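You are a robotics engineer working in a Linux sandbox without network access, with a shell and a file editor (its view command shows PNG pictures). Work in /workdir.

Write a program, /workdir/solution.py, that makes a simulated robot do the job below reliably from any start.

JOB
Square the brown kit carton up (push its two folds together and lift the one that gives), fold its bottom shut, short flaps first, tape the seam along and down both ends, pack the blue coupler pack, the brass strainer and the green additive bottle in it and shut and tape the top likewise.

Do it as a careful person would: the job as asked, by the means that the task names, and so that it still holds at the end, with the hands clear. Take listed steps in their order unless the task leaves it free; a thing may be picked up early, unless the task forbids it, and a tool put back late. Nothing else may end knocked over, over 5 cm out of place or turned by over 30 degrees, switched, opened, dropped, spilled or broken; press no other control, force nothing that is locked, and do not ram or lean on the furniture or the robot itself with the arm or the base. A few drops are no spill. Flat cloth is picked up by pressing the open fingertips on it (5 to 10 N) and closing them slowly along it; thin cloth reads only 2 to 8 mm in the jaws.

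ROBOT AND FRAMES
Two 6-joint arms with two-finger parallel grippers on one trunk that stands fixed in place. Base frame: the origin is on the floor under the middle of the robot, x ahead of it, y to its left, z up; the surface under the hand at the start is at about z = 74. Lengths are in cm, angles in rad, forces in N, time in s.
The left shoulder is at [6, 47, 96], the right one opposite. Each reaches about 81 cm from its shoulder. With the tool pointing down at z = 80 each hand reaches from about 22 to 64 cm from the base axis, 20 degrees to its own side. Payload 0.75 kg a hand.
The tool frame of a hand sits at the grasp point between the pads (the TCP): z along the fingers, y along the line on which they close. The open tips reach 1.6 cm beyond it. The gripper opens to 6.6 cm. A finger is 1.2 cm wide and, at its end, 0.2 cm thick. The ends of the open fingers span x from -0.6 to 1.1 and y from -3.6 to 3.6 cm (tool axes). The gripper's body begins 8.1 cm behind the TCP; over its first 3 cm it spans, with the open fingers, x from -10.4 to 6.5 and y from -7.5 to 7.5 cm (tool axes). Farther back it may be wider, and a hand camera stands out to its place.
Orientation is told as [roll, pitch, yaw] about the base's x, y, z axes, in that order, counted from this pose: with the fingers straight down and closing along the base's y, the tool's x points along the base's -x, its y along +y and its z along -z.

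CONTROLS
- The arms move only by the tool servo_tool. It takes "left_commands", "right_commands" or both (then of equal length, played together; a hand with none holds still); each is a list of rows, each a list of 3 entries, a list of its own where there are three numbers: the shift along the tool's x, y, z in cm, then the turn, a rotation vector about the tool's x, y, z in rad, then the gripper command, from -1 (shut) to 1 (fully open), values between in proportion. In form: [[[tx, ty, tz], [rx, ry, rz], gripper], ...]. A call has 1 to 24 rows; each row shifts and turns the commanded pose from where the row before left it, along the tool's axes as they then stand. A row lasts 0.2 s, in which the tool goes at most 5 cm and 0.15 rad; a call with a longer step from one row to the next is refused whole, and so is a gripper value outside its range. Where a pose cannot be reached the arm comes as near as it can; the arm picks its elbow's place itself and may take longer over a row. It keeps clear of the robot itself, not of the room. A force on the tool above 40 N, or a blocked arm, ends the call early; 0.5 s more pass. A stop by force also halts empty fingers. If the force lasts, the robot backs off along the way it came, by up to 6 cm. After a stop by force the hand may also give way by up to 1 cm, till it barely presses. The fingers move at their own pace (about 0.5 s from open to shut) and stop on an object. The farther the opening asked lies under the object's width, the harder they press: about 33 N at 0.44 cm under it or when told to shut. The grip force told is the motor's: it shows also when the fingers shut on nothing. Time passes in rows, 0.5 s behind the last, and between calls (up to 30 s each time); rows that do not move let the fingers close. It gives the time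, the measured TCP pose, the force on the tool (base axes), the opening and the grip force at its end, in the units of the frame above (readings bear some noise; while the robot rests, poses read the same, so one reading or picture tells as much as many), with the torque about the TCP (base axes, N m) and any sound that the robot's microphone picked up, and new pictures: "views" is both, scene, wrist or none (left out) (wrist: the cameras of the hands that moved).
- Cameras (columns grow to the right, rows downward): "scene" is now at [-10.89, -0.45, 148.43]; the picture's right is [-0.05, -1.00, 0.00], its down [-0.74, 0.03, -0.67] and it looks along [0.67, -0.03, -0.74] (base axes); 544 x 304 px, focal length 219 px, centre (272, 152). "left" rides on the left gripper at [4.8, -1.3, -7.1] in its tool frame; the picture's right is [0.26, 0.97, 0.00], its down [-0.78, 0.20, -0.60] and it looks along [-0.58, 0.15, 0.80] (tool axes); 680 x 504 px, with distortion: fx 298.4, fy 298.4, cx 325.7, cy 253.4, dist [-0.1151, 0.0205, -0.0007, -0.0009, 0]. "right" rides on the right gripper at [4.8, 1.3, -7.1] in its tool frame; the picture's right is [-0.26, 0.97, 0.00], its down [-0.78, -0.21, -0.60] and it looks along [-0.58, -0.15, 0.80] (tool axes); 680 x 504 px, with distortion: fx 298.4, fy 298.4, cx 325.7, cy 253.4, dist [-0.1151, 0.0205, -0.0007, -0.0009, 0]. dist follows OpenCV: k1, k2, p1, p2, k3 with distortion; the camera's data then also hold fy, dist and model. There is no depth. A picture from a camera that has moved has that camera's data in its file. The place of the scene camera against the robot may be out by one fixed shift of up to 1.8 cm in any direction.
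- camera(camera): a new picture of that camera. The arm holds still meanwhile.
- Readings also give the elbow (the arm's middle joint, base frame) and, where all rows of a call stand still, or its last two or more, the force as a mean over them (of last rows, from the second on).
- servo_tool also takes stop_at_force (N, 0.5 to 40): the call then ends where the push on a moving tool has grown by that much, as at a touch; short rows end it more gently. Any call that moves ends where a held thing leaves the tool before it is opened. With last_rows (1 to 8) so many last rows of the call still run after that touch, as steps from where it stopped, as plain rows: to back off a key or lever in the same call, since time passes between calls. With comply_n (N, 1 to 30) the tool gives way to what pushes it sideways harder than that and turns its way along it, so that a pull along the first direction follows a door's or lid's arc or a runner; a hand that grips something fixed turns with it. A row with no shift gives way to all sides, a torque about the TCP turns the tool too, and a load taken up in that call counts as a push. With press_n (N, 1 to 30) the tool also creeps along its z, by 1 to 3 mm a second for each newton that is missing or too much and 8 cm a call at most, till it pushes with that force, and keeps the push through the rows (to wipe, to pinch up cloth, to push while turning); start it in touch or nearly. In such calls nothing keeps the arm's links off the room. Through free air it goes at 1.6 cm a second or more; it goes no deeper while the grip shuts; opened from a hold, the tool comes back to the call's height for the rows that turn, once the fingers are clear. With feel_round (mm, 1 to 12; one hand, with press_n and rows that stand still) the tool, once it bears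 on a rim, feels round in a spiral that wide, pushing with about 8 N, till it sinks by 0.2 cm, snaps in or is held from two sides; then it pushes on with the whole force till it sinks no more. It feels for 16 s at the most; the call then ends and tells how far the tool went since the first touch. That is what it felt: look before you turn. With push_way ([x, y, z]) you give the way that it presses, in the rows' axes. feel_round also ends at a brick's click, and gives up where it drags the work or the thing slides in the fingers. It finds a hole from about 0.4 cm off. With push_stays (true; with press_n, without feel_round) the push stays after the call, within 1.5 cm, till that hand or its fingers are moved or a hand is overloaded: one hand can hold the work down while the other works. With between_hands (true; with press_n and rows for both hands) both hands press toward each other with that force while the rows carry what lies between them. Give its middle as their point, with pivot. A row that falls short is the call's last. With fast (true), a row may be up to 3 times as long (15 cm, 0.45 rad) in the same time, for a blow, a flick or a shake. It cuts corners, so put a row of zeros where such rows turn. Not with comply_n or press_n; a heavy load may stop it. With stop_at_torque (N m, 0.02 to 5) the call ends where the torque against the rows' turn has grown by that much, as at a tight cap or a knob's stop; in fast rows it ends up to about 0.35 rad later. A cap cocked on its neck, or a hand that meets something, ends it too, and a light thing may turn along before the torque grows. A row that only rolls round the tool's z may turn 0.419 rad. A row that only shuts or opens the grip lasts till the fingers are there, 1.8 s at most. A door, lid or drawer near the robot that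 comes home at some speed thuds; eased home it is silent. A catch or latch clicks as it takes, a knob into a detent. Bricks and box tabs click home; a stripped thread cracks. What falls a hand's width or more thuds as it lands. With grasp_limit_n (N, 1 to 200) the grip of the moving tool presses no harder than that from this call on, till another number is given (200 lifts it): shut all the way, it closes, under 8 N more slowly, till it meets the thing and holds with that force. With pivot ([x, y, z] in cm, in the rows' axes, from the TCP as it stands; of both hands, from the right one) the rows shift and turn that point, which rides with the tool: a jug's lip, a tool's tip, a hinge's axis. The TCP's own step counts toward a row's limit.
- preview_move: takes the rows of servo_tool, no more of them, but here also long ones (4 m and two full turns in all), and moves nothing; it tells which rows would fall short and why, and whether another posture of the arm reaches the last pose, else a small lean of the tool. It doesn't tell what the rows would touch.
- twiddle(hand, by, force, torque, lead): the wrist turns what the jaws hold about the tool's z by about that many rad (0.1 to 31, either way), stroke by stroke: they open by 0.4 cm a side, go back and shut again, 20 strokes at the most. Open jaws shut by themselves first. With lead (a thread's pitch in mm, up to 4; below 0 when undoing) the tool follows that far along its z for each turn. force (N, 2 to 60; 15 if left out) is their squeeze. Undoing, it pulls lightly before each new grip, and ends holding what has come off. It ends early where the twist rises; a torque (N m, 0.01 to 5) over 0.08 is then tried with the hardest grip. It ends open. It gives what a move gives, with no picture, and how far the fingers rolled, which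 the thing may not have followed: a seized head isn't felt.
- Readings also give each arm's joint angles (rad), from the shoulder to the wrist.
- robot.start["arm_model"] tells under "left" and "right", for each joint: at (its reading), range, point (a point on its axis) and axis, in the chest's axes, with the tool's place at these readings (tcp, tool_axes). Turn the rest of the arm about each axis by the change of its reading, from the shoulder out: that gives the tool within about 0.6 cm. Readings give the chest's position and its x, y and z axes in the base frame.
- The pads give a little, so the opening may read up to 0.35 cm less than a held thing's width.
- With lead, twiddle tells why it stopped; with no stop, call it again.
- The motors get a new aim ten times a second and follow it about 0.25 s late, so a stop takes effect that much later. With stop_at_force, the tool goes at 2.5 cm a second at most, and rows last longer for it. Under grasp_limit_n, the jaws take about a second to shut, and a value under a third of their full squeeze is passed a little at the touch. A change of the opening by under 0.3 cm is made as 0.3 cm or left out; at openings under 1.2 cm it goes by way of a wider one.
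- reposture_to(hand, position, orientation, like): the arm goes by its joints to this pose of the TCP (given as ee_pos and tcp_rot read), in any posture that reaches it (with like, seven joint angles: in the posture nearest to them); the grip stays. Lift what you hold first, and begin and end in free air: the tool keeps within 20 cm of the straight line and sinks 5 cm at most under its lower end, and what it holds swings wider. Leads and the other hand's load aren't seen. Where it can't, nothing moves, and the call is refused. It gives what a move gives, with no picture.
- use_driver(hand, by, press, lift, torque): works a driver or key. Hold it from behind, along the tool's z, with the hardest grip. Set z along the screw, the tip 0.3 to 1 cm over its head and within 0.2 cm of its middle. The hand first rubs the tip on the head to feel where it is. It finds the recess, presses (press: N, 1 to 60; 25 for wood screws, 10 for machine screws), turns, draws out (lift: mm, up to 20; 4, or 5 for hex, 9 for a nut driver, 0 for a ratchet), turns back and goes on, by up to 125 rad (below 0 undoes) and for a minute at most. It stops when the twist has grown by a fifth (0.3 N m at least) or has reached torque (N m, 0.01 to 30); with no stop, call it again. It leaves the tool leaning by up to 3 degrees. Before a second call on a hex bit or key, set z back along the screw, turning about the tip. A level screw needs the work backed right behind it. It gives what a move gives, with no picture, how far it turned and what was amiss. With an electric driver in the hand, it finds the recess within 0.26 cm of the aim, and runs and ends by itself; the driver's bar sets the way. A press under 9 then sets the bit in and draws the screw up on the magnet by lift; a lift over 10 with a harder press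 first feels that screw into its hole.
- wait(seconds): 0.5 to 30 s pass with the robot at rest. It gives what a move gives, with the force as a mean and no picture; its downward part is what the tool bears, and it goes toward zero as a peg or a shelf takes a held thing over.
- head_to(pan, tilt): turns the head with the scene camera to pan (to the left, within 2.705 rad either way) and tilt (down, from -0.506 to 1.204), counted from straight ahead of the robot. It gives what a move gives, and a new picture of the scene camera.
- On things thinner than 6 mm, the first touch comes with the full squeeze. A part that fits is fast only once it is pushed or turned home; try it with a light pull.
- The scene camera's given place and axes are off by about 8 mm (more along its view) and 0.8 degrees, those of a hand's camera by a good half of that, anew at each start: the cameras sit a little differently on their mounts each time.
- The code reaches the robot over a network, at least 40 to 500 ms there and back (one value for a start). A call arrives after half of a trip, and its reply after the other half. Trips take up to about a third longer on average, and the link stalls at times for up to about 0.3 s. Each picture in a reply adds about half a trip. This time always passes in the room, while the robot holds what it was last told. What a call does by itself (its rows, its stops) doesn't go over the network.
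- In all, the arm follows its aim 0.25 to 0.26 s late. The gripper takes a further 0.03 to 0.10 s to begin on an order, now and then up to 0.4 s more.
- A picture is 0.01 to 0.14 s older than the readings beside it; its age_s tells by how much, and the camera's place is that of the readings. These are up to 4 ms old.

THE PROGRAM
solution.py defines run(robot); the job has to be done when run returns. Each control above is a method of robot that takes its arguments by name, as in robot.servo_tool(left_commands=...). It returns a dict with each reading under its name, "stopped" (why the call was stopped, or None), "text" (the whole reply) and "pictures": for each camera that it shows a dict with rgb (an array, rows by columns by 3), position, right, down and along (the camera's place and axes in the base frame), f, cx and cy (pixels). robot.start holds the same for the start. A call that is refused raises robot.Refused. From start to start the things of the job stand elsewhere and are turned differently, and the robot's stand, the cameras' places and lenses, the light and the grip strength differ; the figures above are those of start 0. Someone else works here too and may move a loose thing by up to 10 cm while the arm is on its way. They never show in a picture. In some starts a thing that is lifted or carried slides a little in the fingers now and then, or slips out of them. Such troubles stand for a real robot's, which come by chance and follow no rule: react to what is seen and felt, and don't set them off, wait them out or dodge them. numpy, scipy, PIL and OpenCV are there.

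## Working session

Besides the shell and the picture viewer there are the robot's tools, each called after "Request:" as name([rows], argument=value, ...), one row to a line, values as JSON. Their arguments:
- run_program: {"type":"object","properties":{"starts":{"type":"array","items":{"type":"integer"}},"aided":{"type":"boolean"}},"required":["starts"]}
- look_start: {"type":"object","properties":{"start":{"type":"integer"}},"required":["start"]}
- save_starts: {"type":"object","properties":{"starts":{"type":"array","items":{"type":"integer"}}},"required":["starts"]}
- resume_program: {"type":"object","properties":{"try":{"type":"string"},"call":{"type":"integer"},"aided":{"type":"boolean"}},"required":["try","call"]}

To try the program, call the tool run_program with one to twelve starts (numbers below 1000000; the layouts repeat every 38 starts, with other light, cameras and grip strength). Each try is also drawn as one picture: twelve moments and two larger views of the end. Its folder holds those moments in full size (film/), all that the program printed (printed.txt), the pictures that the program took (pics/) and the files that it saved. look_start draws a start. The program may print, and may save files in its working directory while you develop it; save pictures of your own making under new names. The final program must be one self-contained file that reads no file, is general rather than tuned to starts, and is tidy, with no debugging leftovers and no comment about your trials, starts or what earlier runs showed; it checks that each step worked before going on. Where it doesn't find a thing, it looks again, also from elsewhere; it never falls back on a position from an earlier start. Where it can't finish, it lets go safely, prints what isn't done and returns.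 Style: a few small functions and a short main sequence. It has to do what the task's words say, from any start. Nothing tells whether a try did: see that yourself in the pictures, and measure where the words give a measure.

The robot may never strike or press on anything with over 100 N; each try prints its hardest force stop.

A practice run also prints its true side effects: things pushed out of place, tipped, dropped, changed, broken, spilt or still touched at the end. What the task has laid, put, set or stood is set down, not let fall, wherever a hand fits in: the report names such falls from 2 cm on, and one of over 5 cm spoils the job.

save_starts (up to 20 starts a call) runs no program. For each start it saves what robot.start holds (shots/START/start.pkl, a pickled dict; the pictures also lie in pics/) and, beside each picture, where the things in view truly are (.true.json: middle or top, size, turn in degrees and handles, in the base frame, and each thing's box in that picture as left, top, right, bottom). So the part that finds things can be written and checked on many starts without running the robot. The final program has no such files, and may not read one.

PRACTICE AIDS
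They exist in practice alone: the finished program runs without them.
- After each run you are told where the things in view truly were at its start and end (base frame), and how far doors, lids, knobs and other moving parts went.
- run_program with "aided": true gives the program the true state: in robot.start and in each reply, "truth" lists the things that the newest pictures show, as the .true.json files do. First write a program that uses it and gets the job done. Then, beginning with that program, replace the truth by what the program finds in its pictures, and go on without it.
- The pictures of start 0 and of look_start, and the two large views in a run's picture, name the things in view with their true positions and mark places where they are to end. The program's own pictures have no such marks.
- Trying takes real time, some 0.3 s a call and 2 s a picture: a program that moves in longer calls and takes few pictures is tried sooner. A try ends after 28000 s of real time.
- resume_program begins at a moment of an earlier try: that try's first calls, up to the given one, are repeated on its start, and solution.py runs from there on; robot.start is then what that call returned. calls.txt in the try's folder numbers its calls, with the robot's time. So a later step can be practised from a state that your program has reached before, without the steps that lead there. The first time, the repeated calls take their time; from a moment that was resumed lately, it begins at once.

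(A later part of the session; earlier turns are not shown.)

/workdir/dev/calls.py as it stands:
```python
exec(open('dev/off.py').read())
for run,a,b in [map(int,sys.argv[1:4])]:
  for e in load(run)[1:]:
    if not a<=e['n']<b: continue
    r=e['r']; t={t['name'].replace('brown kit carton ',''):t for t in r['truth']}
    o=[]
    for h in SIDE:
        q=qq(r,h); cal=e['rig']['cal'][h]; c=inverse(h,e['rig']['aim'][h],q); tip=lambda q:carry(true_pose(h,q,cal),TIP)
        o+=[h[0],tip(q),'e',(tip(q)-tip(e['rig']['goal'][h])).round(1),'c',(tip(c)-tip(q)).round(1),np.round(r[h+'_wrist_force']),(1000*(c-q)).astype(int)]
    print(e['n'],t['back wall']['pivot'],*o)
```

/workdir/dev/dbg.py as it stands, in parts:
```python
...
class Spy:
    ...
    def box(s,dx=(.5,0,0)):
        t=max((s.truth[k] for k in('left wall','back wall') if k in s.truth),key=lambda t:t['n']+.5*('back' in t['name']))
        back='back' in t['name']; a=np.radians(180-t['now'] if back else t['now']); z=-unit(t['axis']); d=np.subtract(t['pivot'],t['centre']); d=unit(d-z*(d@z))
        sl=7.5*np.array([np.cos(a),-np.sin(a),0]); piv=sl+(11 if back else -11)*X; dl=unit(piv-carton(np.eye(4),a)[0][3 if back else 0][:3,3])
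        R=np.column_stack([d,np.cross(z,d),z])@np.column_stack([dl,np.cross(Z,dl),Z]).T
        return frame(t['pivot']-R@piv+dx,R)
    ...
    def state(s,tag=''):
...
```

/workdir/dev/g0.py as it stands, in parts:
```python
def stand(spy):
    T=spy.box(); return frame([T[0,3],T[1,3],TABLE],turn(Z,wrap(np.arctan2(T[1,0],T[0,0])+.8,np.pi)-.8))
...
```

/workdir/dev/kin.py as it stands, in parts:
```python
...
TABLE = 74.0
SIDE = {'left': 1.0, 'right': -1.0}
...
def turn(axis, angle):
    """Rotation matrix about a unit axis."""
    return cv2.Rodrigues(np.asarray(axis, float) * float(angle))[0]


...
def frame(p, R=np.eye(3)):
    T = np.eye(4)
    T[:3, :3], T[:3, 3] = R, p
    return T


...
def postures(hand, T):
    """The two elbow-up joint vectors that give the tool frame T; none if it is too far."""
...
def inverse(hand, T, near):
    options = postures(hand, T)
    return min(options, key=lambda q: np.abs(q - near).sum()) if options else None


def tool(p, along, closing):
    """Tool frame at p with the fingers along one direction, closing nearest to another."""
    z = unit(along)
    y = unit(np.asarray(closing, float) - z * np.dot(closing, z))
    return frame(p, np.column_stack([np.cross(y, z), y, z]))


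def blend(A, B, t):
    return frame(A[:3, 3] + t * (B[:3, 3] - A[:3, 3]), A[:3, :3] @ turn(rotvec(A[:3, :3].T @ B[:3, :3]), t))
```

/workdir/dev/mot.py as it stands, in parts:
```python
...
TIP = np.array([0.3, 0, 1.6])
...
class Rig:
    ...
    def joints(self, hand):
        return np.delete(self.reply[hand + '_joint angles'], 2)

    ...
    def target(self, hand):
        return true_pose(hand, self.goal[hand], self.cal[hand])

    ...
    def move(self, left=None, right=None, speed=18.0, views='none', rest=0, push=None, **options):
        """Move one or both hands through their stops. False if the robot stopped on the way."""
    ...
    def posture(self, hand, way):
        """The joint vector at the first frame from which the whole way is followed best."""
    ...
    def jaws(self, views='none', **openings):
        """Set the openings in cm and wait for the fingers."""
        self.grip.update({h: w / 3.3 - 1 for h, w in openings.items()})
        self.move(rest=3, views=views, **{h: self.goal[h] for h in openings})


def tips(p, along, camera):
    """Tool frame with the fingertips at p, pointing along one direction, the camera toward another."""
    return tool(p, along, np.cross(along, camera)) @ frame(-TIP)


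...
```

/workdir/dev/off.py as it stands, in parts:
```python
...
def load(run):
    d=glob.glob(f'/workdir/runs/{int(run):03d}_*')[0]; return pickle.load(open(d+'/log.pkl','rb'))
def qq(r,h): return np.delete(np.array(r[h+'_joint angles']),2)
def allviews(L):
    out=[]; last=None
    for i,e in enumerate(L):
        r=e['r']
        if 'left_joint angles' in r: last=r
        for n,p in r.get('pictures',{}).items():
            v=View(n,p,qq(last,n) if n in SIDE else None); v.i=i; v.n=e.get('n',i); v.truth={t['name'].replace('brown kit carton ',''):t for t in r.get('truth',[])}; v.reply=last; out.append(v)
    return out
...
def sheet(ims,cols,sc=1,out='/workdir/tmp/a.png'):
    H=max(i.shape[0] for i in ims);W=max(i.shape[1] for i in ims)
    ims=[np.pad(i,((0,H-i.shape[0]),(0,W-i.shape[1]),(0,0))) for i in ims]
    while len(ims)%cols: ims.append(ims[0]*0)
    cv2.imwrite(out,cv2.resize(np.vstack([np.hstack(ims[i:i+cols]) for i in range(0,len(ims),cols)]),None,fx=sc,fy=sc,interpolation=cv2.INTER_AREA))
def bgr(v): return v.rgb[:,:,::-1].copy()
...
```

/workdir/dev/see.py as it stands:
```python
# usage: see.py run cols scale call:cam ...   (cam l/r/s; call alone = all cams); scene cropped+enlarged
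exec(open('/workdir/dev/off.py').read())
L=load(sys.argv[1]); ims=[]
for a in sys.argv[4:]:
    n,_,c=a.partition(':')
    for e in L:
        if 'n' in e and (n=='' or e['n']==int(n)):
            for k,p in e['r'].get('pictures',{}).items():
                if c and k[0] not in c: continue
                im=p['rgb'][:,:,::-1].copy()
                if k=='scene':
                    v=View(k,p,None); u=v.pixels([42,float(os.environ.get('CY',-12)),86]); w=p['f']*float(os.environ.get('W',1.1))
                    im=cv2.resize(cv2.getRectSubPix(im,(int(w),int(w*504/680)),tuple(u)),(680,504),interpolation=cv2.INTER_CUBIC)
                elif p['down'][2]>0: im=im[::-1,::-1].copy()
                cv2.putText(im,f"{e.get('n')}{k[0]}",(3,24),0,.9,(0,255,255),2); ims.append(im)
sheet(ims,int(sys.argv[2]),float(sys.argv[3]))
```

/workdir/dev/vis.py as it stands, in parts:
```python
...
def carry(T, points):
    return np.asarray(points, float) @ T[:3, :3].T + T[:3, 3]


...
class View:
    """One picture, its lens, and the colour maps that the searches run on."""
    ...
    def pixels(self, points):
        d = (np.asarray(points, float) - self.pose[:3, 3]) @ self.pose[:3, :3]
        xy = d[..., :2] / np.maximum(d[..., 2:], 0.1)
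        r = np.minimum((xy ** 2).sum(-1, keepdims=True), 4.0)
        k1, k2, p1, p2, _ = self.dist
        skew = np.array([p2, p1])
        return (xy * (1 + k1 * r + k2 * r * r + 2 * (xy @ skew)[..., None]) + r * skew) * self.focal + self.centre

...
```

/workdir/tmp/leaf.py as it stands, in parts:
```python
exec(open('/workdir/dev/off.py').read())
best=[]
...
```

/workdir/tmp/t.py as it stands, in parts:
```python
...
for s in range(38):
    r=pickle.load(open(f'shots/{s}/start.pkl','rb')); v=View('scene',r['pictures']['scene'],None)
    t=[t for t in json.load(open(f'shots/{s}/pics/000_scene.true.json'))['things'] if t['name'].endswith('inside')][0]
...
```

View /workdir/tmp/a.png

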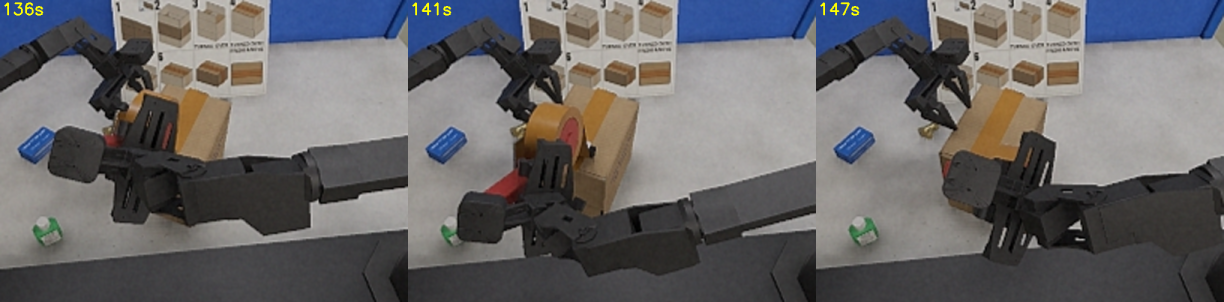

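Request:
resume_program(try="047_start19", call=136, aided=true)

```text
start 19: the program ran to its end; ended at 314 s after 9 calls; force stops 0; side effects: kit carton back bottom is still touched; kit gun is still touched; picture: runs/048_start19/film.png
truly, at the start (base frame, cm): brown kit carton middle [40.0, -7.5, 74.2], turned -90.0 degrees; blue coupler pack middle [53.9, 27.3, 75.7], turned -37.0 degrees; brown kit carton inside top [35.0, -7.5, 81.8], turned -90.0 degrees; brass strainer middle [57.4, 8.2, 75.2], turned 121.0 degrees; green additive bottle middle [30.4, 18.5, 77.9], turned 127.0 degrees; brown kit carton left bottom flap middle [31.0, -4.0, 74.8], turned to 0.0 degrees (shut 90.0, open 0.0); brown kit carton front bottom flap middle [30.6, -7.5, 74.2], turned to 0.0 degrees (shut 90.0, open 0.0); brown kit carton back bottom flap middle [30.6, -22.5, 75.1], turned to 0.0 degrees (shut 90.0, open 0.0); brown kit carton left wall middle [40.0, -4.0, 74.8], turned to 2.0 degrees (shut 90.0, open 0.0); brown kit carton back wall middle [40.0, -22.5, 75.1], turned to 178.0 degrees (shut 90.0, open 0.0); brown kit carton left top flap middle [49.0, -4.0, 74.8], turned to 0.0 degrees (shut 90.0, open 0.0); brown kit carton front top flap middle [49.4, -7.5, 74.2], turned to 0.0 degrees (shut 90.0, open 0.0); brown kit carton back top flap middle [49.4, -22.5, 75.1], turned to 0.0 degrees (shut 90.0, open 0.0)
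truly, at the end (base frame, cm): brown kit carton middle [37.0, -14.1, 87.1], turned -27.0 degrees; blue coupler pack middle [53.9, 27.3, 75.7], turned -37.0 degrees; brown kit carton inside top [40.5, -7.3, 92.1], turned -27.0 degrees; brass strainer middle [57.4, 8.2, 75.2], turned 121.0 degrees; green additive bottle middle [27.7, 21.8, 77.9], turned 117.0 degrees; brown kit carton back bottom flap middle [42.8, -4.1, 92.7], turned to 90.4 degrees (shut 90.0, open 0.0); red tape gun middle [16.5, -10.9, 105.5], turned -34.0 degrees; brown kit carton back wall middle [44.6, -0.7, 87.1], turned to 92.5 degrees (shut 90.0, open 0.0); brown kit carton left bottom flap middle [34.1, -4.2, 92.1], turned to 93.4 degrees (shut 90.0, open 0.0); brown kit carton front bottom flap middle [38.7, -10.7, 92.7], turned to 90.3 degrees (shut 90.0, open 0.0); brown kit carton left wall middle [30.8, -2.3, 87.1], turned to 87.5 degrees (shut 90.0, open 0.0); brown kit carton left top flap middle [30.8, -2.3, 78.2], turned to -0.2 degrees (shut 90.0, open 0.0); brown kit carton front top flap middle [37.0, -14.1, 77.8], turned to 0.7 degrees (shut 90.0, open 0.0); leaflet middle [77.9, -15.0, 87.3], turned -90.0 degrees
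truly, parts that move: brown kit carton left bottom flap turns from 90 (shut) to 0 (open) degrees: 0 at the start, 0 to 93.4 on the way, 93.4 at the end; brown kit carton front bottom flap turns from 90 (shut) to 0 (open) degrees: 0 at the start, 0 to 90.4 on the way, 90.3 at the end; brown kit carton back bottom flap turns from 90 (shut) to 0 (open) degrees: 0 at the start, 0 to 90.4 on the way, 90.4 at the end; brown kit carton left wall turns from 90 (shut) to 0 (open) degrees: 2 at the start, 2 to 87.5 on the way, 87.5 at the end; brown kit carton back wall turns from 90 (shut) to 0 (open) degrees: 178 at the start, 92.5 to 178 on the way, 92.5 at the end; brown kit carton left top flap turns from 90 (shut) to 0 (open) degrees: 0 at the start, -0.2 to 0 on the way, -0.2 at the end; brown kit carton front top flap turns from 90 (shut) to 0 (open) degrees: 0 at the start, 0 to 1.4 on the way, 0.7 at the end; brown kit carton back top flap turns from 90 (shut) to 0 (open) degrees: 0 at the start, 0 to 0 on the way, 0 at the end
138 corner [-12.64  -0.19  -1.42] [-0.  1. -1.] [0.02 0.36 0.07] 2.17 [ 0. -0.]
  MSG 139 heard rip
139 press [-12.13  -0.13  -1.46] [-8.  4. -4.] [ 0.07  0.88 -0.23] 2.21 [0.04 0.13]
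  MSG 140 heard rip
140 -3 [-12.1   -0.14  -2.71] [-6.  1. -2.] [ 0.06  0.9  -0.14] 2.21 [0.04 0.13]
  MSG 141 heard rip
141 -5 [-12.1   -0.24  -4.66] [-5. -1. -2.] [ 0.    0.96 -0.16] 2.21 [0.04 0.13]
142 48 [-11.89  -0.12  -5.02] [-7.  3. -4.] [ 0.09  0.82 -0.17] 2.21 [0.04 0.13]
  MSG 143 heard snap
143 42 [-11.82  -0.09  -5.08] [-7.  4. -4.] [ 0.1   0.76 -0.2 ] 2.22 [0.06 0.13]
144 off [-16.65  -0.05  -3.79] [ 3. -4. -4.] [0.06 0.18 0.02] 2.22 [0.06 0.13]
145 off [-16.79 -13.98  -2.02] [-3.  3. -3.] [0.14 0.22 0.06] 2.22 [0.06 0.13]
```

```bash
cd /workdir
python3 dev/see.py 48 3 .7 141:s 143:s 145:s
```

```text
(no output)
```

View /workdir/tmp/a.png

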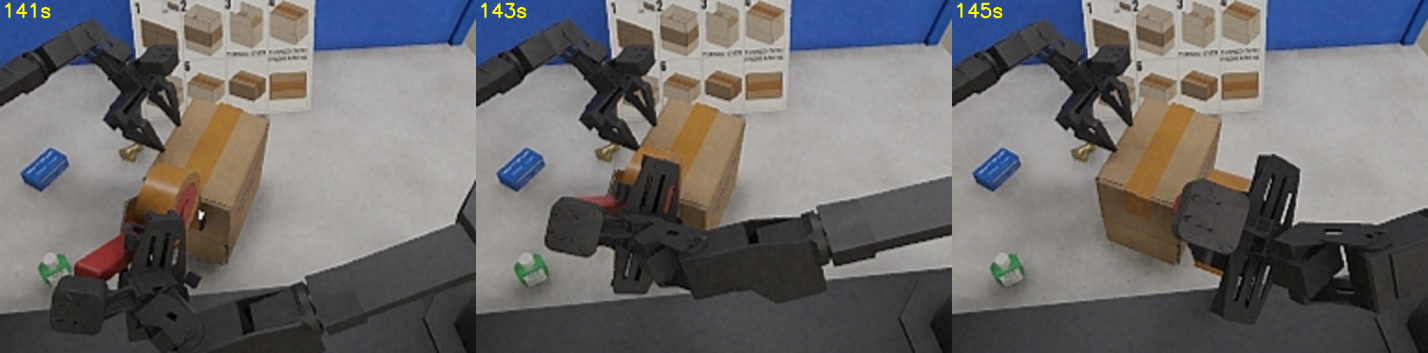

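```bash
cd /workdir && cat > dev/e22.py <<'E'
def main(rig,spy):
    U=stand(spy); top=18.9; H=rig.H
    G=frame([42.1,-50.1,76.9],turn(Z,np.radians(5)))
    rig.move(left=frame(6*Z)@rig.target('left'),right=frame([4,-8,8])@rig.target('right'),push={'left':0*Z})
    rig.move(right=rig.posture('right',[frame(12*Z)@G@H,G@H]),speed=12)
    rig.move(right=G@H,speed=6,rest=1); rig.load['right']=[]; rig.point['right']=TIP
    rig.jaws(right=6.6); rig.move(right=frame(15*Z)@G@H,views='both'); spy.state('gun back')
    eye=carry(U,[-22,8,top+8])
    rig.move(left=rig.posture('left',[tool(eye,carry(U,[-11,0,top-3])-eye,-U[:3,1])@inv(tool([4.8,-1.3,-7.1],[-.4,.05,1],Y))]),views='wrist',rest=1)
    def clasp(T,h,gap): s=SIDE[h]; return T@tips([0,s*(7.86+gap),-1.8],[0,-s,0],Z)
    at=lambda t,z:U@frame(z*Z,turn(Y,np.pi*t))
    T0=at(0,13.15); way=[at(0,15),at(.1,17.5)]+[at(t,19) for t in (.25,.4)]+[at(.55,16),at(.7,14.5),at(.85,12.5),at(1,8),at(1,5.9)]
    for h in SIDE:
        for q in postures(h,clasp(T0,h,0)):
            p=[q]
            for T in way: p.append(inverse(h,clasp(T,h,0),p[-1]))
            print(h,p[0],p[4],p[-1])
    rig.move(left=frame([0,10,5])@rig.target('left'))
    rig.move(**{h:rig.posture(h,[frame(6*Z)@clasp(T0,h,5)]+[clasp(T,h,0) for T in [T0]+way]) for h in SIDE})
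    rig.move(speed=8,**{h:[clasp(T0,h,3),clasp(T0,h,0)] for h in SIDE})
    sq=lambda f:{h:-SIDE[h]*f*U[:3,1] for h in SIDE}
    rig.move(speed=.3,push=sq(9),**{h:clasp(T0,h,-.1) for h in SIDE})
    for w in (way[:3],way[3:6],way[6:]):
        if not rig.move(speed=10,views='scene',**{h:[clasp(T,h,-.1) for T in w] for h in SIDE}): return
        spy.state('flip')
    rig.move(speed=4,push=sq(0),views='both',**{h:clasp(way[-1],h,2.5) for h in SIDE}); spy.state('rel')
E
./mk -r 48 145 g0 e22 | grep -E "WARN|dry|Trace|Stuck|^left|^right"; python3 - <<'E'
import json,glob,collections
c=collections.Counter()
for f in glob.glob('/workdir/shots/*/pics/*.true.json'):
    for t in json.load(open(f))['things']: c[t['name']]+=1
print({k:v for k,v in c.items() if 'carton' not in k})
E
```

```text
  WARN 149 right {'table'}
  WARN 150 right {'table'}
left [0.52 1.24 0.85 1.6  1.53 1.05] [0.53 0.99 1.1  1.6  1.53 2.3 ] [ 0.52  1.33  0.78  1.6   1.53 -2.11]
left [ 0.52  1.24  0.85 -1.55 -1.53 -2.09] [ 0.53  0.99  1.1  -1.55 -1.53 -0.84] [ 0.52  1.33  0.78 -1.55 -1.53  1.03]
right [0.55 0.7  2.38 2.6  1.52 0.03] [0.62 0.4  2.49 2.66 1.34 1.38] [0.55 0.82 2.33 2.6  1.58 3.13]
right [ 0.55  0.7   2.38 -0.54 -1.52 -3.11] [ 0.62  0.4   2.49 -0.49 -1.34 -1.77] [ 0.55  0.82  2.33 -0.54 -1.58 -0.01]
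  WARN 156 left {'limit[1]'}
  WARN 156 right {'table'}
  WARN 157 left {'limit[1]'}
  WARN 157 right {'table'}
  WARN 160 left {'limit[1]'}
  WARN 160 right {'limit[5]'}
  WARN 161 left {'limit[1]'}
  WARN 161 right {'table'}
  WARN 162 left {'limit[1]'}
  WARN 162 right {'table', 'limit[5]'}
  WARN 163 left {'limit[1]'}
  WARN 163 right {'table', 'limit[5]'}
  WARN 164 left {'limit[1]'}
  WARN 164 right {'limit[5]'}
dry ok
{'blue coupler pack': 114, 'brass strainer': 114, 'green additive bottle': 114, 'red tape gun': 39, 'leaflet': 30}
```

```bash
cd /workdir && cat > tmp/x.py <<'E'
exec(open('/workdir/dev/off.py').read())
ims=[]
for s in range(38):
    T={}
    for f in glob.glob(f'/workdir/shots/{s}/pics/*.true.json'):
        for t in json.load(open(f))['things']: T[t['name']]=t
    r=pickle.load(open(f'shots/{s}/start.pkl','rb')); v=View('scene',r['pictures']['scene'],None)
    g=lambda k:('%3d %3d %4d'%(*T[k]['centre'][:2],T[k]['yaw']) if k in T else ' '*12)
    print('%2d'%s,*[g(k)+' |' for k in('brown kit carton','red tape gun','leaflet','blue coupler pack','brass strainer','green additive bottle')],T['blue coupler pack']['foot_top_z'][0])
    x,y=np.meshgrid(np.arange(90,5,-.8),np.arange(80,-95,-.8),indexing='ij'); p=v.pixels(np.dstack([x,y,0*x+74])).astype(np.float32)
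    im=cv2.remap(bgr(v),p[...,0],p[...,1],cv2.INTER_LINEAR)
    for yy in (50,0,-50):
        for xx in (30,60): cv2.circle(im,(int((80-yy)/.8),int((90-xx)/.8)),1,(0,0,255),-1)
    cv2.putText(im,str(s),(2,100),0,.5,(0,255,255),1); ims.append(im)
sheet(ims,6)
E
python3 tmp/x.py
```

```text
 0  38 -14  -91 |              |              |  55  21  148 |  31  16 -129 |  44  13    0 | 74.0
 1  46 -10  -77 |              |              |  36  28  -98 |  37  15 -108 |  52  14   85 | 74.0
 2  44  -7  -65 |  46 -43    5 |              |  35  26  -92 |  43  18   28 |  54  10  151 | 74.0
 3  46 -12  -84 |              |              |  63   7   50 |  46  13  -69 |  30  22   95 | 74.0
 4  43   0  -81 |              |              |  39  25  -65 |  52  34   45 |  52  19  180 | 74.0
 5  38 -14  -88 |              |  70 -12  -86 |  65  23   32 |  44  17   62 |  41   8  -43 | 74.0
 6  38  -3  -62 |              |              |  51  23 -122 |  57   2  -99 |  63  12   47 | 74.0
 7  41 -26 -103 |  36 -63    5 |  72 -30  -90 |  43  16   71 |  44   6   60 |  51  -3   -9 | 74.0
 8  36 -10  -57 |  41 -48    5 |  71  -8  -88 |  41  11  -65 |  31  10   66 |  57  -1    2 | 74.0
 9  38  -9  -72 |              |              |  43  10   85 |  29   9 -158 |  47  20  177 | 74.0
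10  33  -4  -59 |  41 -43    5 |  73 -15  -99 |  47  25 -142 |  32  23  -14 |  36  15  124 | 74.0
11  42  -8  -89 |              |              |  39  12   75 |  34  25  104 |  54  11   18 | 74.0
12  42 -21 -107 |  46 -58    5 |  72 -26  -89 |  53   2  137 |  43  -1   12 |  36   5  -37 | 74.0
13  45 -17  -90 |              |              |  51   1  -94 |  36   3  -90 |  61   6  -62 | 74.0
14  38   4  -61 |              |              |  48  31  -74 |  39  26   99 |  53  15  168 | 74.0
15              |              |              |  48   5 -127 |  36   7 -141 |  32  -5  -38 | 74.0
16  50 -11  -88 |  46 -43    5 |              |  35   5  -16 |  51  32  -65 |  57  24 -177 | 74.0
17  50 -18  -68 |              |              |  49  19   82 |  44   0  -58 |  32  -7  -50 | 74.0
18  30 -10  -87 |              |  69 -12  -80 |  61  16 -153 |  35  12   16 |  51  -7   47 | 74.0
19  40  -7  -90 |              |              |  53  27  -37 |  57   8  121 |  30  18  127 | 74.0
20  43 -15 -105 |              |              |  28   8  168 |  50  17   53 |  42  10 -120 | 74.0
21  42  -8  -64 |              |  73 -12  -73 |  39  13   79 |  42  29  144 |  47  16   73 | 74.0
22  33   0  -83 |  41 -43    5 |              |  57  26 -142 |  35  17  127 |  49   9   59 | 74.0
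23  42  -7  -67 |              |              |  51  20 -119 |  65  27   13 |  30  18  120 | 74.0
24  35 -12  -84 |              |              |  56   7  -71 |  32   4   66 |  45   6   66 | 74.0
25  36  -5 -101 |  41 -43    5 |  69 -15  -90 |  46  22 -160 |  38  12 -139 |  29  19 -165 | 74.0
26  41 -15 -110 |              |              |  37   6   -8 |  56  19   11 |  50  11  105 | 74.0
27  45  -8  -76 |              |              |  63  10   70 |  28   5 -111 |  43  16   71 | 74.0
28              |              |              |  53   8  -37 |  35  13  141 |  52  21  173 | 74.0
29  39 -21  -65 |  46 -58    5 |              |  39  20    1 |  61  10  121 |  39   0  -56 | 74.0
30  41  -4  -90 |  41 -38    5 |              |  62  28   45 |  39  30    1 |  45  23  -98 | 74.0
31  40 -12  -71 |              |              |  53  29 -105 |  37  19   99 |  37  10  174 | 74.0
32  50 -14  -82 |              |              |  46  26   34 |  35  15   37 |  45  10 -160 | 74.0
33  45 -18  -67 |              |              |  60  16  -53 |  56   1 -164 |  42  13  176 | 74.0
34  39  -7  -98 |  41 -48    5 |              |  40  27   -9 |  45  15  167 |  58  16 -157 | 74.0
35  44 -10 -115 |              |              |  32  17   -6 |  58  21  -94 |  57  13 -160 | 74.0
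36  38  -9 -111 |  41 -48    5 |  70 -20  -86 |  54  14   20 |  30  13  119 |  43  14   38 | 74.0
37  46 -11  -95 |  41 -48    5 |  70  -7  -88 |  54  14   87 |  30  12 -171 |  42  10  141 | 74.0
```

View /workdir/tmp/a.png

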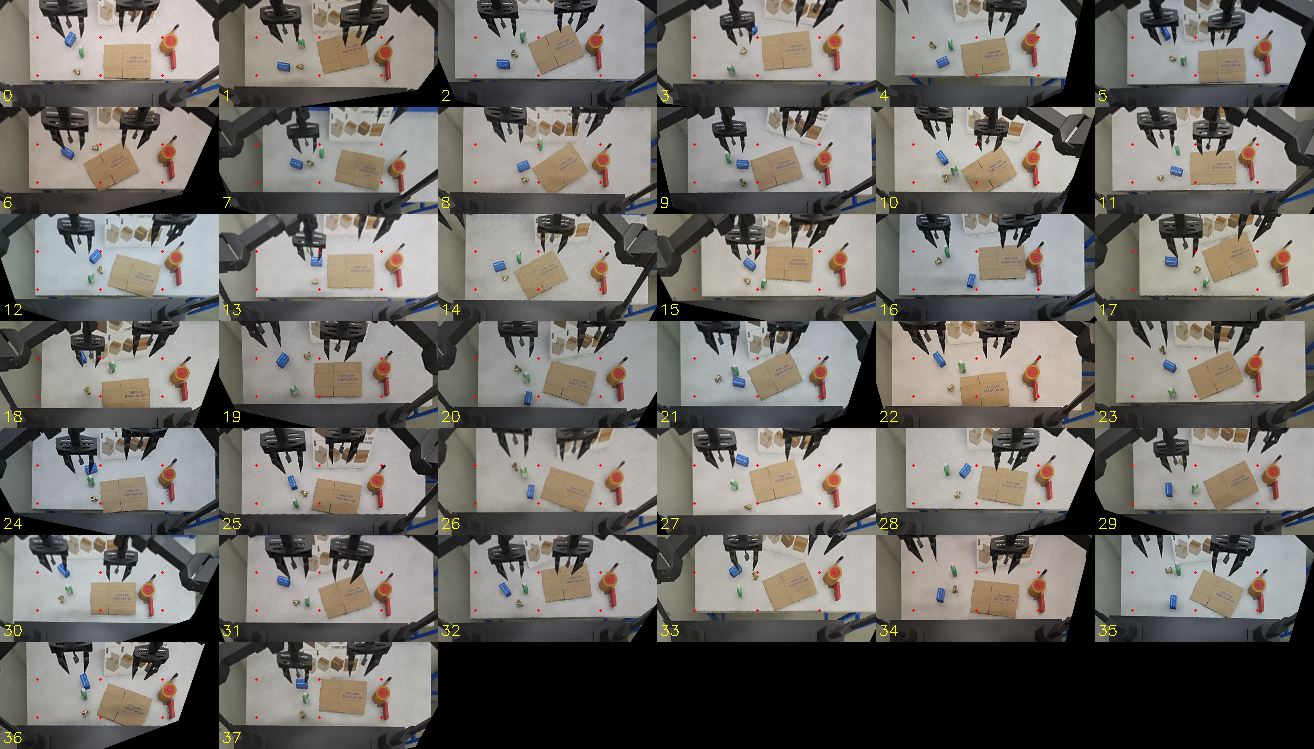

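```bash
cd /workdir && python3 - <<'E'
s=open('dev/e22.py').read()
s=s.replace("[0,-s,0],Z)","[0,-s,0],[.2*(s<0),0,1] if 0 else [-.2*(s<0),0,1])").replace("at=lambda t,z:U@","W=frame([38,-3,TABLE],turn(Z,-.37))\n    at=lambda t,z:blend(U,W,t)@").replace("H=rig.H","H=frame(.5*Z)@H0").replace("-1.8]","-1.6]")
open('dev/e22.py','w').write(s)
E
./mk -r 48 145 g0 e22 | grep -E "WARN|dry|Trace|Stuck|^left|^right"
```

```text
left [0.52 1.24 0.85 1.59 1.53 1.05] [0.51 0.89 1.31 1.62 1.51 2.19] [ 0.49  1.08  1.38  1.66  1.5  -2.46]
left [ 0.52  1.24  0.85 -1.55 -1.53 -2.09] [ 0.51  0.89  1.31 -1.52 -1.51 -0.95] [ 0.49  1.08  1.38 -1.48 -1.5   0.68]
right [ 0.55  0.7   2.38  2.6   1.52 -0.17] [0.66 0.4  2.47 2.65 1.33 1.19] [0.66 0.83 2.28 2.6  1.55 2.96]
right [ 0.55  0.7   2.38 -0.54 -1.52  2.98] [ 0.66  0.4   2.47 -0.5  -1.33 -1.95] [ 0.66  0.83  2.28 -0.54 -1.55 -0.18]
  WARN 156 left {'limit[1]'}
  WARN 156 right {'table'}
  WARN 157 left {'limit[1]'}
  WARN 157 right {'table'}
  WARN 161 right {'table'}
dry ok
```

Request:
resume_program(try="048_start19", call=145, aided=true)

```text
start 19: the program ran to its end; ended at 366 s after 19 calls; force stops 1, the hardest at 40 N; side effects: none; picture: runs/049_start19/film.png
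truly, at the start (base frame, cm): brown kit carton middle [40.0, -7.5, 74.2], turned -90.0 degrees; blue coupler pack middle [53.9, 27.3, 75.7], turned -37.0 degrees; brown kit carton inside top [35.0, -7.5, 81.8], turned -90.0 degrees; brass strainer middle [57.4, 8.2, 75.2], turned 121.0 degrees; green additive bottle middle [30.4, 18.5, 77.9], turned 127.0 degrees; brown kit carton left bottom flap middle [31.0, -4.0, 74.8], turned to 0.0 degrees (shut 90.0, open 0.0); brown kit carton front bottom flap middle [30.6, -7.5, 74.2], turned to 0.0 degrees (shut 90.0, open 0.0); brown kit carton back bottom flap middle [30.6, -22.5, 75.1], turned to 0.0 degrees (shut 90.0, open 0.0); brown kit carton left wall middle [40.0, -4.0, 74.8], turned to 2.0 degrees (shut 90.0, open 0.0); brown kit carton back wall middle [40.0, -22.5, 75.1], turned to 178.0 degrees (shut 90.0, open 0.0); brown kit carton left top flap middle [49.0, -4.0, 74.8], turned to 0.0 degrees (shut 90.0, open 0.0); brown kit carton front top flap middle [49.4, -7.5, 74.2], turned to 0.0 degrees (shut 90.0, open 0.0); brown kit carton back top flap middle [49.4, -22.5, 75.1], turned to 0.0 degrees (shut 90.0, open 0.0)
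truly, at the end (base frame, cm): brown kit carton middle [39.0, -13.8, 87.1], turned -32.0 degrees; blue coupler pack middle [53.9, 27.3, 75.7], turned -37.0 degrees; brown kit carton inside top [43.1, -7.3, 92.1], turned -32.0 degrees; brass strainer middle [57.4, 8.2, 75.2], turned 121.0 degrees; green additive bottle middle [27.7, 21.8, 77.9], turned 117.0 degrees; brown kit carton front bottom flap middle [41.0, -10.6, 92.7], turned to 90.3 degrees (shut 90.0, open 0.0); brown kit carton back wall middle [47.8, -1.2, 87.1], turned to 92.6 degrees (shut 90.0, open 0.0); brown kit carton left bottom flap middle [37.1, -3.7, 92.1], turned to 92.6 degrees (shut 90.0, open 0.0); brown kit carton back bottom flap middle [45.7, -4.4, 92.7], turned to 90.3 degrees (shut 90.0, open 0.0); brown kit carton left wall middle [33.9, -1.5, 87.1], turned to 87.4 degrees (shut 90.0, open 0.0); brown kit carton front top flap middle [39.0, -13.8, 77.8], turned to -0.5 degrees (shut 90.0, open 0.0); brown kit carton left top flap middle [33.9, -1.5, 78.2], turned to -0.2 degrees (shut 90.0, open 0.0); red tape gun middle [42.3, -50.6, 76.9], turned 5.0 degrees; leaflet middle [77.9, -15.0, 87.3], turned -90.0 degrees
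truly, parts that move: brown kit carton left bottom flap turns from 90 (shut) to 0 (open) degrees: 0 at the start, 0 to 93.4 on the way, 92.6 at the end; brown kit carton front bottom flap turns from 90 (shut) to 0 (open) degrees: 0 at the start, 0 to 90.4 on the way, 90.3 at the end; brown kit carton back bottom flap turns from 90 (shut) to 0 (open) degrees: 0 at the start, 0 to 90.4 on the way, 90.3 at the end; brown kit carton left wall turns from 90 (shut) to 0 (open) degrees: 2 at the start, 2 to 87.5 on the way, 87.4 at the end; brown kit carton back wall turns from 90 (shut) to 0 (open) degrees: 178 at the start, 92.5 to 178 on the way, 92.6 at the end; brown kit carton left top flap turns from 90 (shut) to 0 (open) degrees: 0 at the start, -0.2 to 0 on the way, -0.2 at the end; brown kit carton front top flap turns from 90 (shut) to 0 (open) degrees: 0 at the start, -0.9 to 1.6 on the way, -0.5 at the end; brown kit carton back top flap turns from 90 (shut) to 0 (open) degrees: 0 at the start, 0 to 1 on the way, 1 at the end
151 gun back bab=90 frb=90 leb=93 lew=87 riw=87 ton[41.8, -12.4, 87.1] y-29 t90 |l [ 43.8  -0.4 100.6] e[0.2 0.2 0.2] F[-0.  1.  0.] w6.58 |r [ 37.8 -52.2  91.7] e[ 0.1 -0.1  0.2] F[-0.  1. -3.] w6.60
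left [0.52 1.24 0.85 1.59 1.53 1.05] [0.51 0.89 1.31 1.62 1.51 2.19] [ 0.49  1.08  1.38  1.66  1.5  -2.46]
left [ 0.52  1.24  0.85 -1.55 -1.53 -2.09] [ 0.51  0.89  1.31 -1.52 -1.51 -0.95] [ 0.49  1.08  1.38 -1.48 -1.5   0.68]
right [ 0.55  0.7   2.38  2.6   1.52 -0.17] [0.66 0.4  2.47 2.65 1.33 1.19] [0.66 0.83 2.28 2.6  1.55 2.96]
right [ 0.55  0.7   2.38 -0.54 -1.52  2.98] [ 0.66  0.4   2.47 -0.5  -1.33 -1.95] [ 0.66  0.83  2.28 -0.54 -1.55 -0.18]
  STOPPED 156 stopped in row 6 (right hand): the force on the tool passed its limit at 40 N (the readings are from after the stop); the commanded pose is now the measured one
161 flip bab=90 frb=90 leb=92 lew=87 riw=87 ton[40.7, -15.4, 89.9] y-31 t89 |l [43.5  2.7 92.1] e[ 0.2 -0.   0.5] F[9. 7. 0.] w6.60 |r [ 35.8 -14.4  91.6] e[ 0.6 -0.3 -0. ] F[ -1. -11.  -3.] w6.60
  STOPPED 162 stopped in row 9 (left hand): the arm was blocked (hand on something outside); the commanded pose is now the measured one
```

```bash
cd /workdir && python3 dev/see.py 49 3 .7 151:s 152:l 153:l 161:s 162:s; python3 dev/calls.py 49 155 164 2>&1 | cut -c1-220
```

```text
155 [60.1, -10.3, 87.1] l [47.18  4.12 91.94] e [-0.   0.1  0.4] c [0.3 0.  1. ] [-6.  2.  3.] [ -2   0 -23  12 -10   0] r [ 35.51 -18.93  91.55] e [ 0.1 -0.1 -0. ] c [-0.3  0.1  0.1] [ 1. -0.  2.] [ 8  0  7  7 11 -4]
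156 [60.1, -10.3, 87.1] l [46.4   1.42 87.62] e [1.3 2.  0.3] c [-1.  -2.3  1. ] [ 1. -2. -1.] [ 43  -9 -10  27  35  -1] r [ 36.9  -16.38  85.8 ] e [-0.8 -2.   0.2] c [1.  2.3 0.1] [1. 1. 1.] [ 59   5 -68  60 -47  31]
157 [60.1, -10.3, 87.1] l [46.41  1.42 87.69] e [ 0.  -0.   0.1] c [ 0.3 -0.1  2. ] [-2.  2. -0.] [  0 -30  -3   7  -2  -4] r [ 36.9  -16.38  85.8 ] e [-0.8 -2.   0.2] c [1.  2.3 0.1] [1. 1. 0.] [ 59   5 -68  60 -47  31]
158 [60.1, -10.3, 87.1] l [46.41  1.42 87.69] e [ 0.  -0.   0.1] c [ 0.3 -0.1  2. ] [-2.  1.  0.] [  0 -30  -3   7  -2  -1] r [ 36.9  -16.39  85.82] e [-0. -0.  0.] c [0.2 0.1 0.9] [-0.  0.  0.] [  0 -18  -1   0   6   0]
159 [59.9, -10.3, 87.1] l [44.67 -0.35 87.01] e [-1.  -0.7 -0.3] c [ 0.1 -0.3  1.2] [0. 0. 0.] [  4  -9 -16   7  -1   6] r [ 37.55 -15.34  85.8 ] e [ 0.2 -0.1  0.1] c [0.1 0.6 0.3] [ -8. -15.  24.] [  8  -2 -15  -4  -3  
160 [60.4, -10.2, 87.3] l [44.95 -0.63 87.16] e [-0.1 -0.  -0.1] c [-1.3 -1.6  1.4] [-1. 16.  1.] [ 36 -14 -13  10   3   0] r [ 38.42 -14.67  85.88] e [ 0.7 -0.4  0.3] c [-0.4  1.   0.3] [-13. -21.  17.] [ 22  -2 -15  -6
161 [58.0, -8.2, 86.3] l [43.05  1.18 92.35] e [ 0.2 -0.   0.5] c [-1.4 -1.2  2.1] [9. 7. 0.] [ 31 -38   1   2  -2  49] r [ 36.67 -13.06  91.87] e [ 0.6 -0.3  0. ] c [-0.7  0.6  1.7] [ -1. -11.  -3.] [ 16 -36   1  -8   5
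162 [57.0, -7.3, 87.2] l [42.24  2.78 92.03] e [ 1.4 -0.6  2.6] c [-2.4 -0.5 -0.2] [-2.  1. -1.] [ 31 -37  86  20   7 809] r [ 36.33 -12.23  91.93] e [ 1.6 -1.3  2.5] c [-1.4  1.9 -1.6] [ 1.  1. -4.] [ 41  72 -38 -21  45
163 [57.0, -7.2, 87.1] l [42.24  2.77 92.11] e [ 0.  -0.   0.1] c [ 0.2 -0.1  1.7] [ 1. -0.  0.] [  0 -27  -2   7  -2   4] r [ 36.29 -12.26  91.96] e [ 1.5 -1.3  2.5] c [-1.4  2.  -1.6] [-0.  2. -3.] [ 41  74 -40 -21  45
```

View /workdir/tmp/a.png

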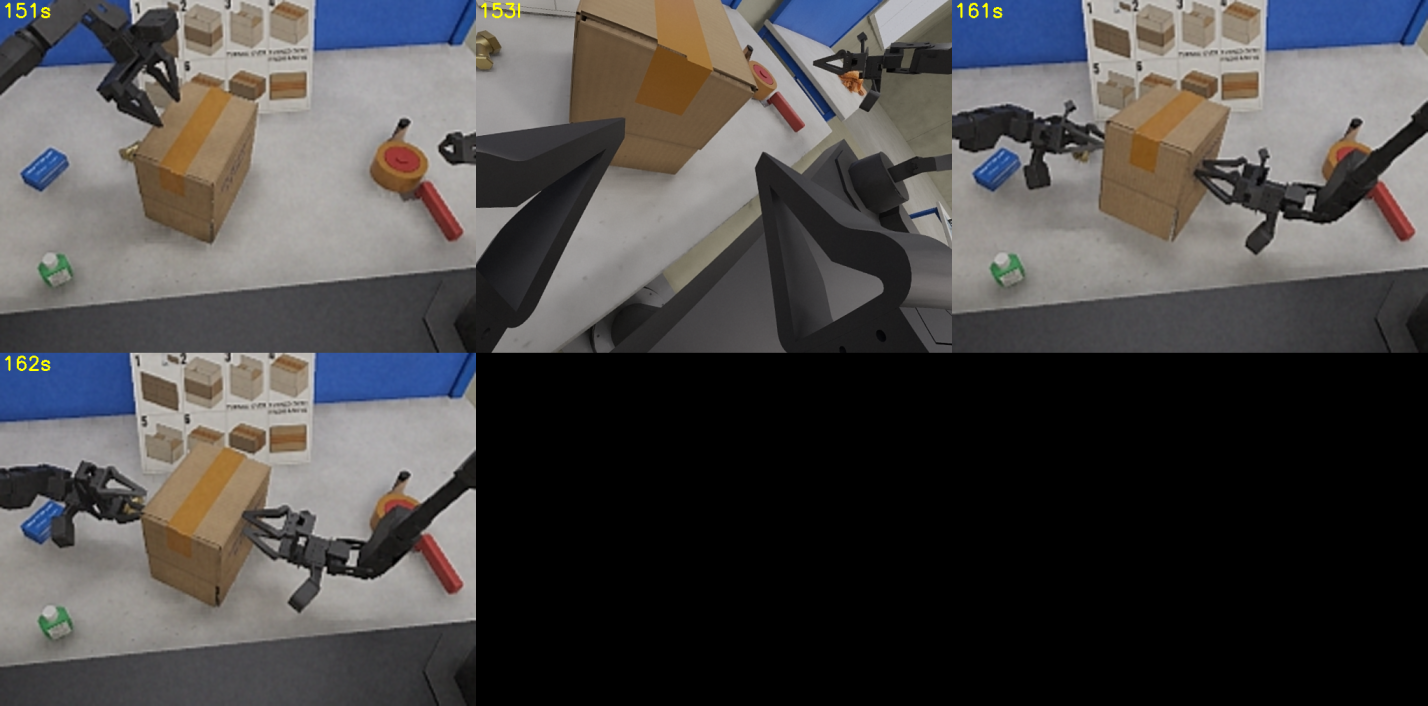

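```bash
cd /workdir && cat > tmp/x.py <<'E'
exec(open('/workdir/dev/off.py').read())
L=load(49)
for e in L[1:]:
    r=e['r']
    if e['n']>=154: print(e['n'],e['name'],qq(r,'left'),qq(r,'right'))
    if e['n']==162:
        print([np.round(c[1],2).tolist() for c in e['kw']['left_commands']]); print(r['text'][:200])
r=pickle.load(open('shots/0/start.pkl','rb')); print([j['range'] for j in r['arm_model']['left']['joints']] if 'joints' in r['arm_model']['left'] else r['arm_model']['left'])
E
python3 tmp/x.py
```

```text
154 servo_tool [ 1.16 -0.25  2.56 -2.72  0.46 -0.04] [-0.32 -0.28  2.56  0.91  0.37  1.88]
155 servo_tool [ 0.47  1.09  0.94 -1.68 -1.59 -2.  ] [ 0.43  0.42  2.58  2.45  1.51 -0.16]
156 servo_tool [ 0.52  1.22  0.84 -1.66 -1.55 -2.05] [ 0.5   0.69  2.44  2.52  1.61 -0.23]
157 reposture_to [ 0.52  1.22  0.84 -1.66 -1.55 -2.05] [ 0.5   0.69  2.44  2.52  1.61 -0.23]
158 reposture_to [ 0.52  1.22  0.84 -1.66 -1.55 -2.05] [ 0.5   0.69  2.44  2.52  1.61 -0.23]
159 servo_tool [ 0.56  1.22  0.87 -1.64 -1.53 -2.07] [ 0.53  0.7   2.4   2.56  1.58 -0.22]
160 servo_tool [ 0.56  1.22  0.85 -1.64 -1.52 -2.06] [ 0.55  0.7   2.37  2.59  1.56 -0.2 ]
161 servo_tool [ 0.55  0.96  1.2  -1.61 -1.5  -1.38] [0.62 0.44 2.45 2.63 1.39 0.66]
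162 servo_tool [ 0.53  0.9   1.34 -1.6  -1.49 -0.89] [0.65 0.45 2.44 2.65 1.41 1.32]
[[0.0, 0.0, -0.11], [0.0, 0.0, -0.11], [0.0, 0.0, -0.11], [0.0, 0.0, -0.11], [-0.0, 0.0, -0.11], [-0.0, 0.0, -0.13], [-0.0, 0.0, -0.12], [-0.0, 0.0, -0.11], [-0.0, 0.0, -0.11], [-0.0, 0.0, -0.09], [-0.0, 0.0, -0.09], [-0.0, 0.0, -0.11], [-0.0, 0.0, -0.11]]
t: 364.6
left_ee_pos: [40.28, 3.63, 89.84]
left_tcp_rot: [1.496, 0.225, 2.63]
left_wrist_force: [-1.5, 1.2, -0.9]
left_wrist_torque: [0.06, -0.02, 0.11]
left_grip_width: 6.58
left_grasp_force: 0.0
lef
163 reposture_to [ 0.53  0.9   1.33 -1.6  -1.5  -0.9 ] [0.65 0.45 2.44 2.65 1.41 1.32]
164 reposture_to [ 0.53  0.9   1.33 -1.6  -1.5  -0.9 ] [0.65 0.45 2.44 2.65 1.41 1.32]
{'at': [1.04859, 0.24888, 0.0, 1.15262, -0.00035, 1.75266, 1.04702], 'range': [[-3.05433, 3.05433], [-1.81514, 1.22173], [0.0, 0.0], [0.03491, 3.10669], [-3.05433, 3.05433], [-1.8326, 2.19911], [-3.05433, 3.05433]], 'point': [[6.0, 47.0, -4.8], [6.0, 47.0, 0.0], [6.0, 47.0, 0.0], [12.56, 35.59, 27.61], [22.4, 18.51, 30.98], [27.31, 9.96, 32.66], [27.25, 10.08, 22.19]], 'axis': [[0.0, 0.0, -1.0], [0.8667, 0.4988, 0.0], [0.0, 0.0, 0.0], [0.8667, 0.4988, 0.0], [-0.4917, 0.8543, -0.1685], [0.8667, 0.4988, 0.0003], [0.006, -0.0111, 0.9999]], 'slides': [False, False, False, False, False, False, False], 'tcp': [27.2, 10.19, 12.69], 'tool_axes': [[-1.0, 0.0007, 0.0052], [0.0007, 0.9999, 0.0111], [-0.0052, 0.0111, -0.9999]]}
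```

```bash
cd /workdir && ls runs/049_start19/film; tail -8 runs/049_start19/calls.txt; cat > dev/film.py <<'E'
# usage: film.py run cols scale idx...  (crops the film frames)
exec(open('/workdir/dev/off.py').read())
d=glob.glob('/workdir/runs/%03d_*'%int(sys.argv[1]))[0]; F=sorted(glob.glob(d+'/film/*.png')); ims=[]
for i in (map(int,sys.argv[4:]) if sys.argv[4:] else range(len(F))):
    im=cv2.imread(F[i]); h,w=im.shape[:2]; im=cv2.resize(im[int(.05*h):int(.8*h),int(.2*w):int(.8*w)],(680,476),interpolation=cv2.INTER_CUBIC); cv2.putText(im,F[i].split('/')[-1][:-4],(3,24),0,.9,(0,255,255),2); ims.append(im)
sheet(ims,int(sys.argv[2]),float(sys.argv[3]))
E
python3 dev/film.py 49 3 .7 8 9 10; python3 - <<'E'
import pickle
for e in pickle.load(open('/workdir/runs/049_start19/log.pkl','rb')):
    if e.get('n')==162: print([ (k,v) for k,v in e['r'].items() if k not in('text','truth','pictures')][-6:])
E
```

```text
00_292s.png
01_308s.png
02_308s.png
03_313s.png
04_333s.png
05_333s.png
06_356s.png
07_356s.png
08_362s.png
09_365s.png
10_365s.png
11_366s.png
157 349.2 s reposture_to
158 350.1 s reposture_to
159 355.5 s servo_tool
160 359.8 s servo_tool
161 362.2 s servo_tool
162 364.6 s servo_tool
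163 365.5 s reposture_to
164 366.4 s reposture_to
[("right joints allow a turn about the tool's z of", [1.745, -4.363]), ('chest position', [-0.0, 0.01, 96.0]), ('chest axes', [[1.0, 0.0, 0.0], [0.0, 1.0, 0.0], [0.0, 0.0, 1.0]]), ('head pan, tilt', [-0.099, 0.88]), ('stops so far', '2, the hardest at 40 N'), ('stopped in row 9 (left hand)', 'the arm was blocked (hand on something outside); the commanded pose is now the measured one')]
```

View /workdir/tmp/a.png

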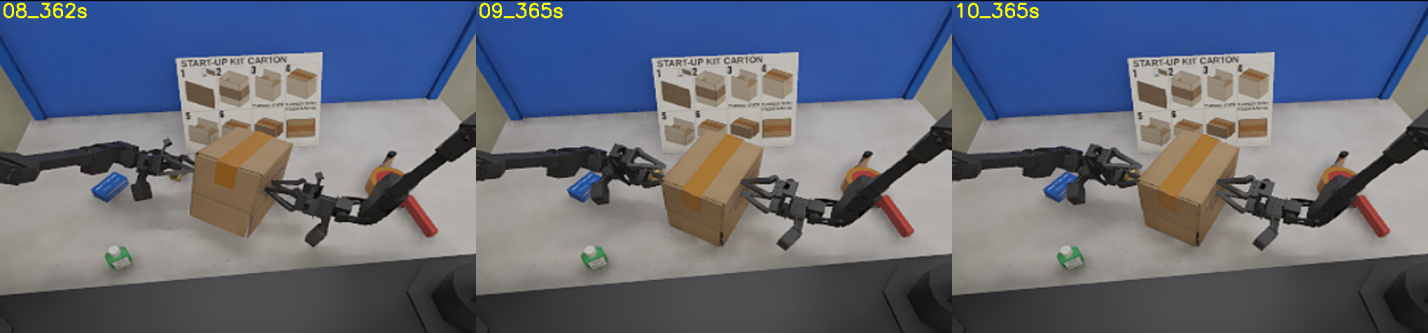

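```bash
cd /workdir
cat > dev/e22.py <<'E'
def main(rig,spy):
    U=stand(spy); top=18.9; H=frame(.5*Z)@H0
    G=frame([42.1,-50.1,76.9],turn(Z,np.radians(5)))
    rig.move(left=frame(6*Z)@rig.target('left'),right=frame([4,-22,8])@rig.target('right'),push={'left':0*Z})
    rig.move(right=rig.posture('right',[frame(16*Z)@G@H,G@H]),speed=12)
    rig.move(right=G@H,speed=6,rest=1); rig.load['right']=[]; rig.point['right']=TIP
    rig.jaws(right=6.6); rig.move(right=frame(15*Z)@G@H,left=frame([0,10,5])@rig.target('left'),views='both'); spy.state('gun back'); U=stand(spy)
    def clasp(T,h,gap): s=SIDE[h]; return T@tips([0,s*(7.86+gap),-1.6],[0,-s,0],[-1,0,1])
    W=frame([38,-3,TABLE],turn(Z,-.37))
    at=lambda t,z:blend(U,W,t)@frame(z*Z,turn(Y,np.pi*t))
    T0=at(0,13.15); way=[at(0,15),at(.1,17.5)]+[at(t,19) for t in (.25,.4)]+[at(.55,16),at(.7,14.5),at(.85,12.5),at(1,8),at(1,5.9)]
    rig.move(left=postures('left',frame(6*Z)@clasp(T0,'left',5))[1],right=postures('right',frame(6*Z)@clasp(T0,'right',5))[0])
    rig.move(speed=8,**{h:[clasp(T0,h,3),clasp(T0,h,0)] for h in SIDE})
    sq=lambda f:{h:-SIDE[h]*f*U[:3,1] for h in SIDE}
    rig.move(speed=.3,push=sq(10),**{h:clasp(T0,h,-.1) for h in SIDE})
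    for w in way:
        if not rig.move(speed=6,views='scene',**{h:[clasp(T,h,-.1) for T in [w]] for h in SIDE}): return
        B=inv(w)@spy.box(); print(spy.n,B[:3,3],B[:3,2],[(rig.goal[h]-rig.joints(h))[5].round(3) for h in SIDE],[rig.reply[h+'_wrist_force'] for h in SIDE])
    rig.move(speed=4,push=sq(0),views='both',**{h:clasp(way[-1],h,2.5) for h in SIDE}); spy.state('rel')
E
./mk -r 48 145 g0 e22 | grep -E "WARN|dry|Trace|Stuck|^left|^right"
```

```text
  WARN 154 left {'limit[1]'}
  WARN 155 left {'limit[1]'}
  WARN 164 left {'table'}
  WARN 165 right {'table'}
dry ok
```

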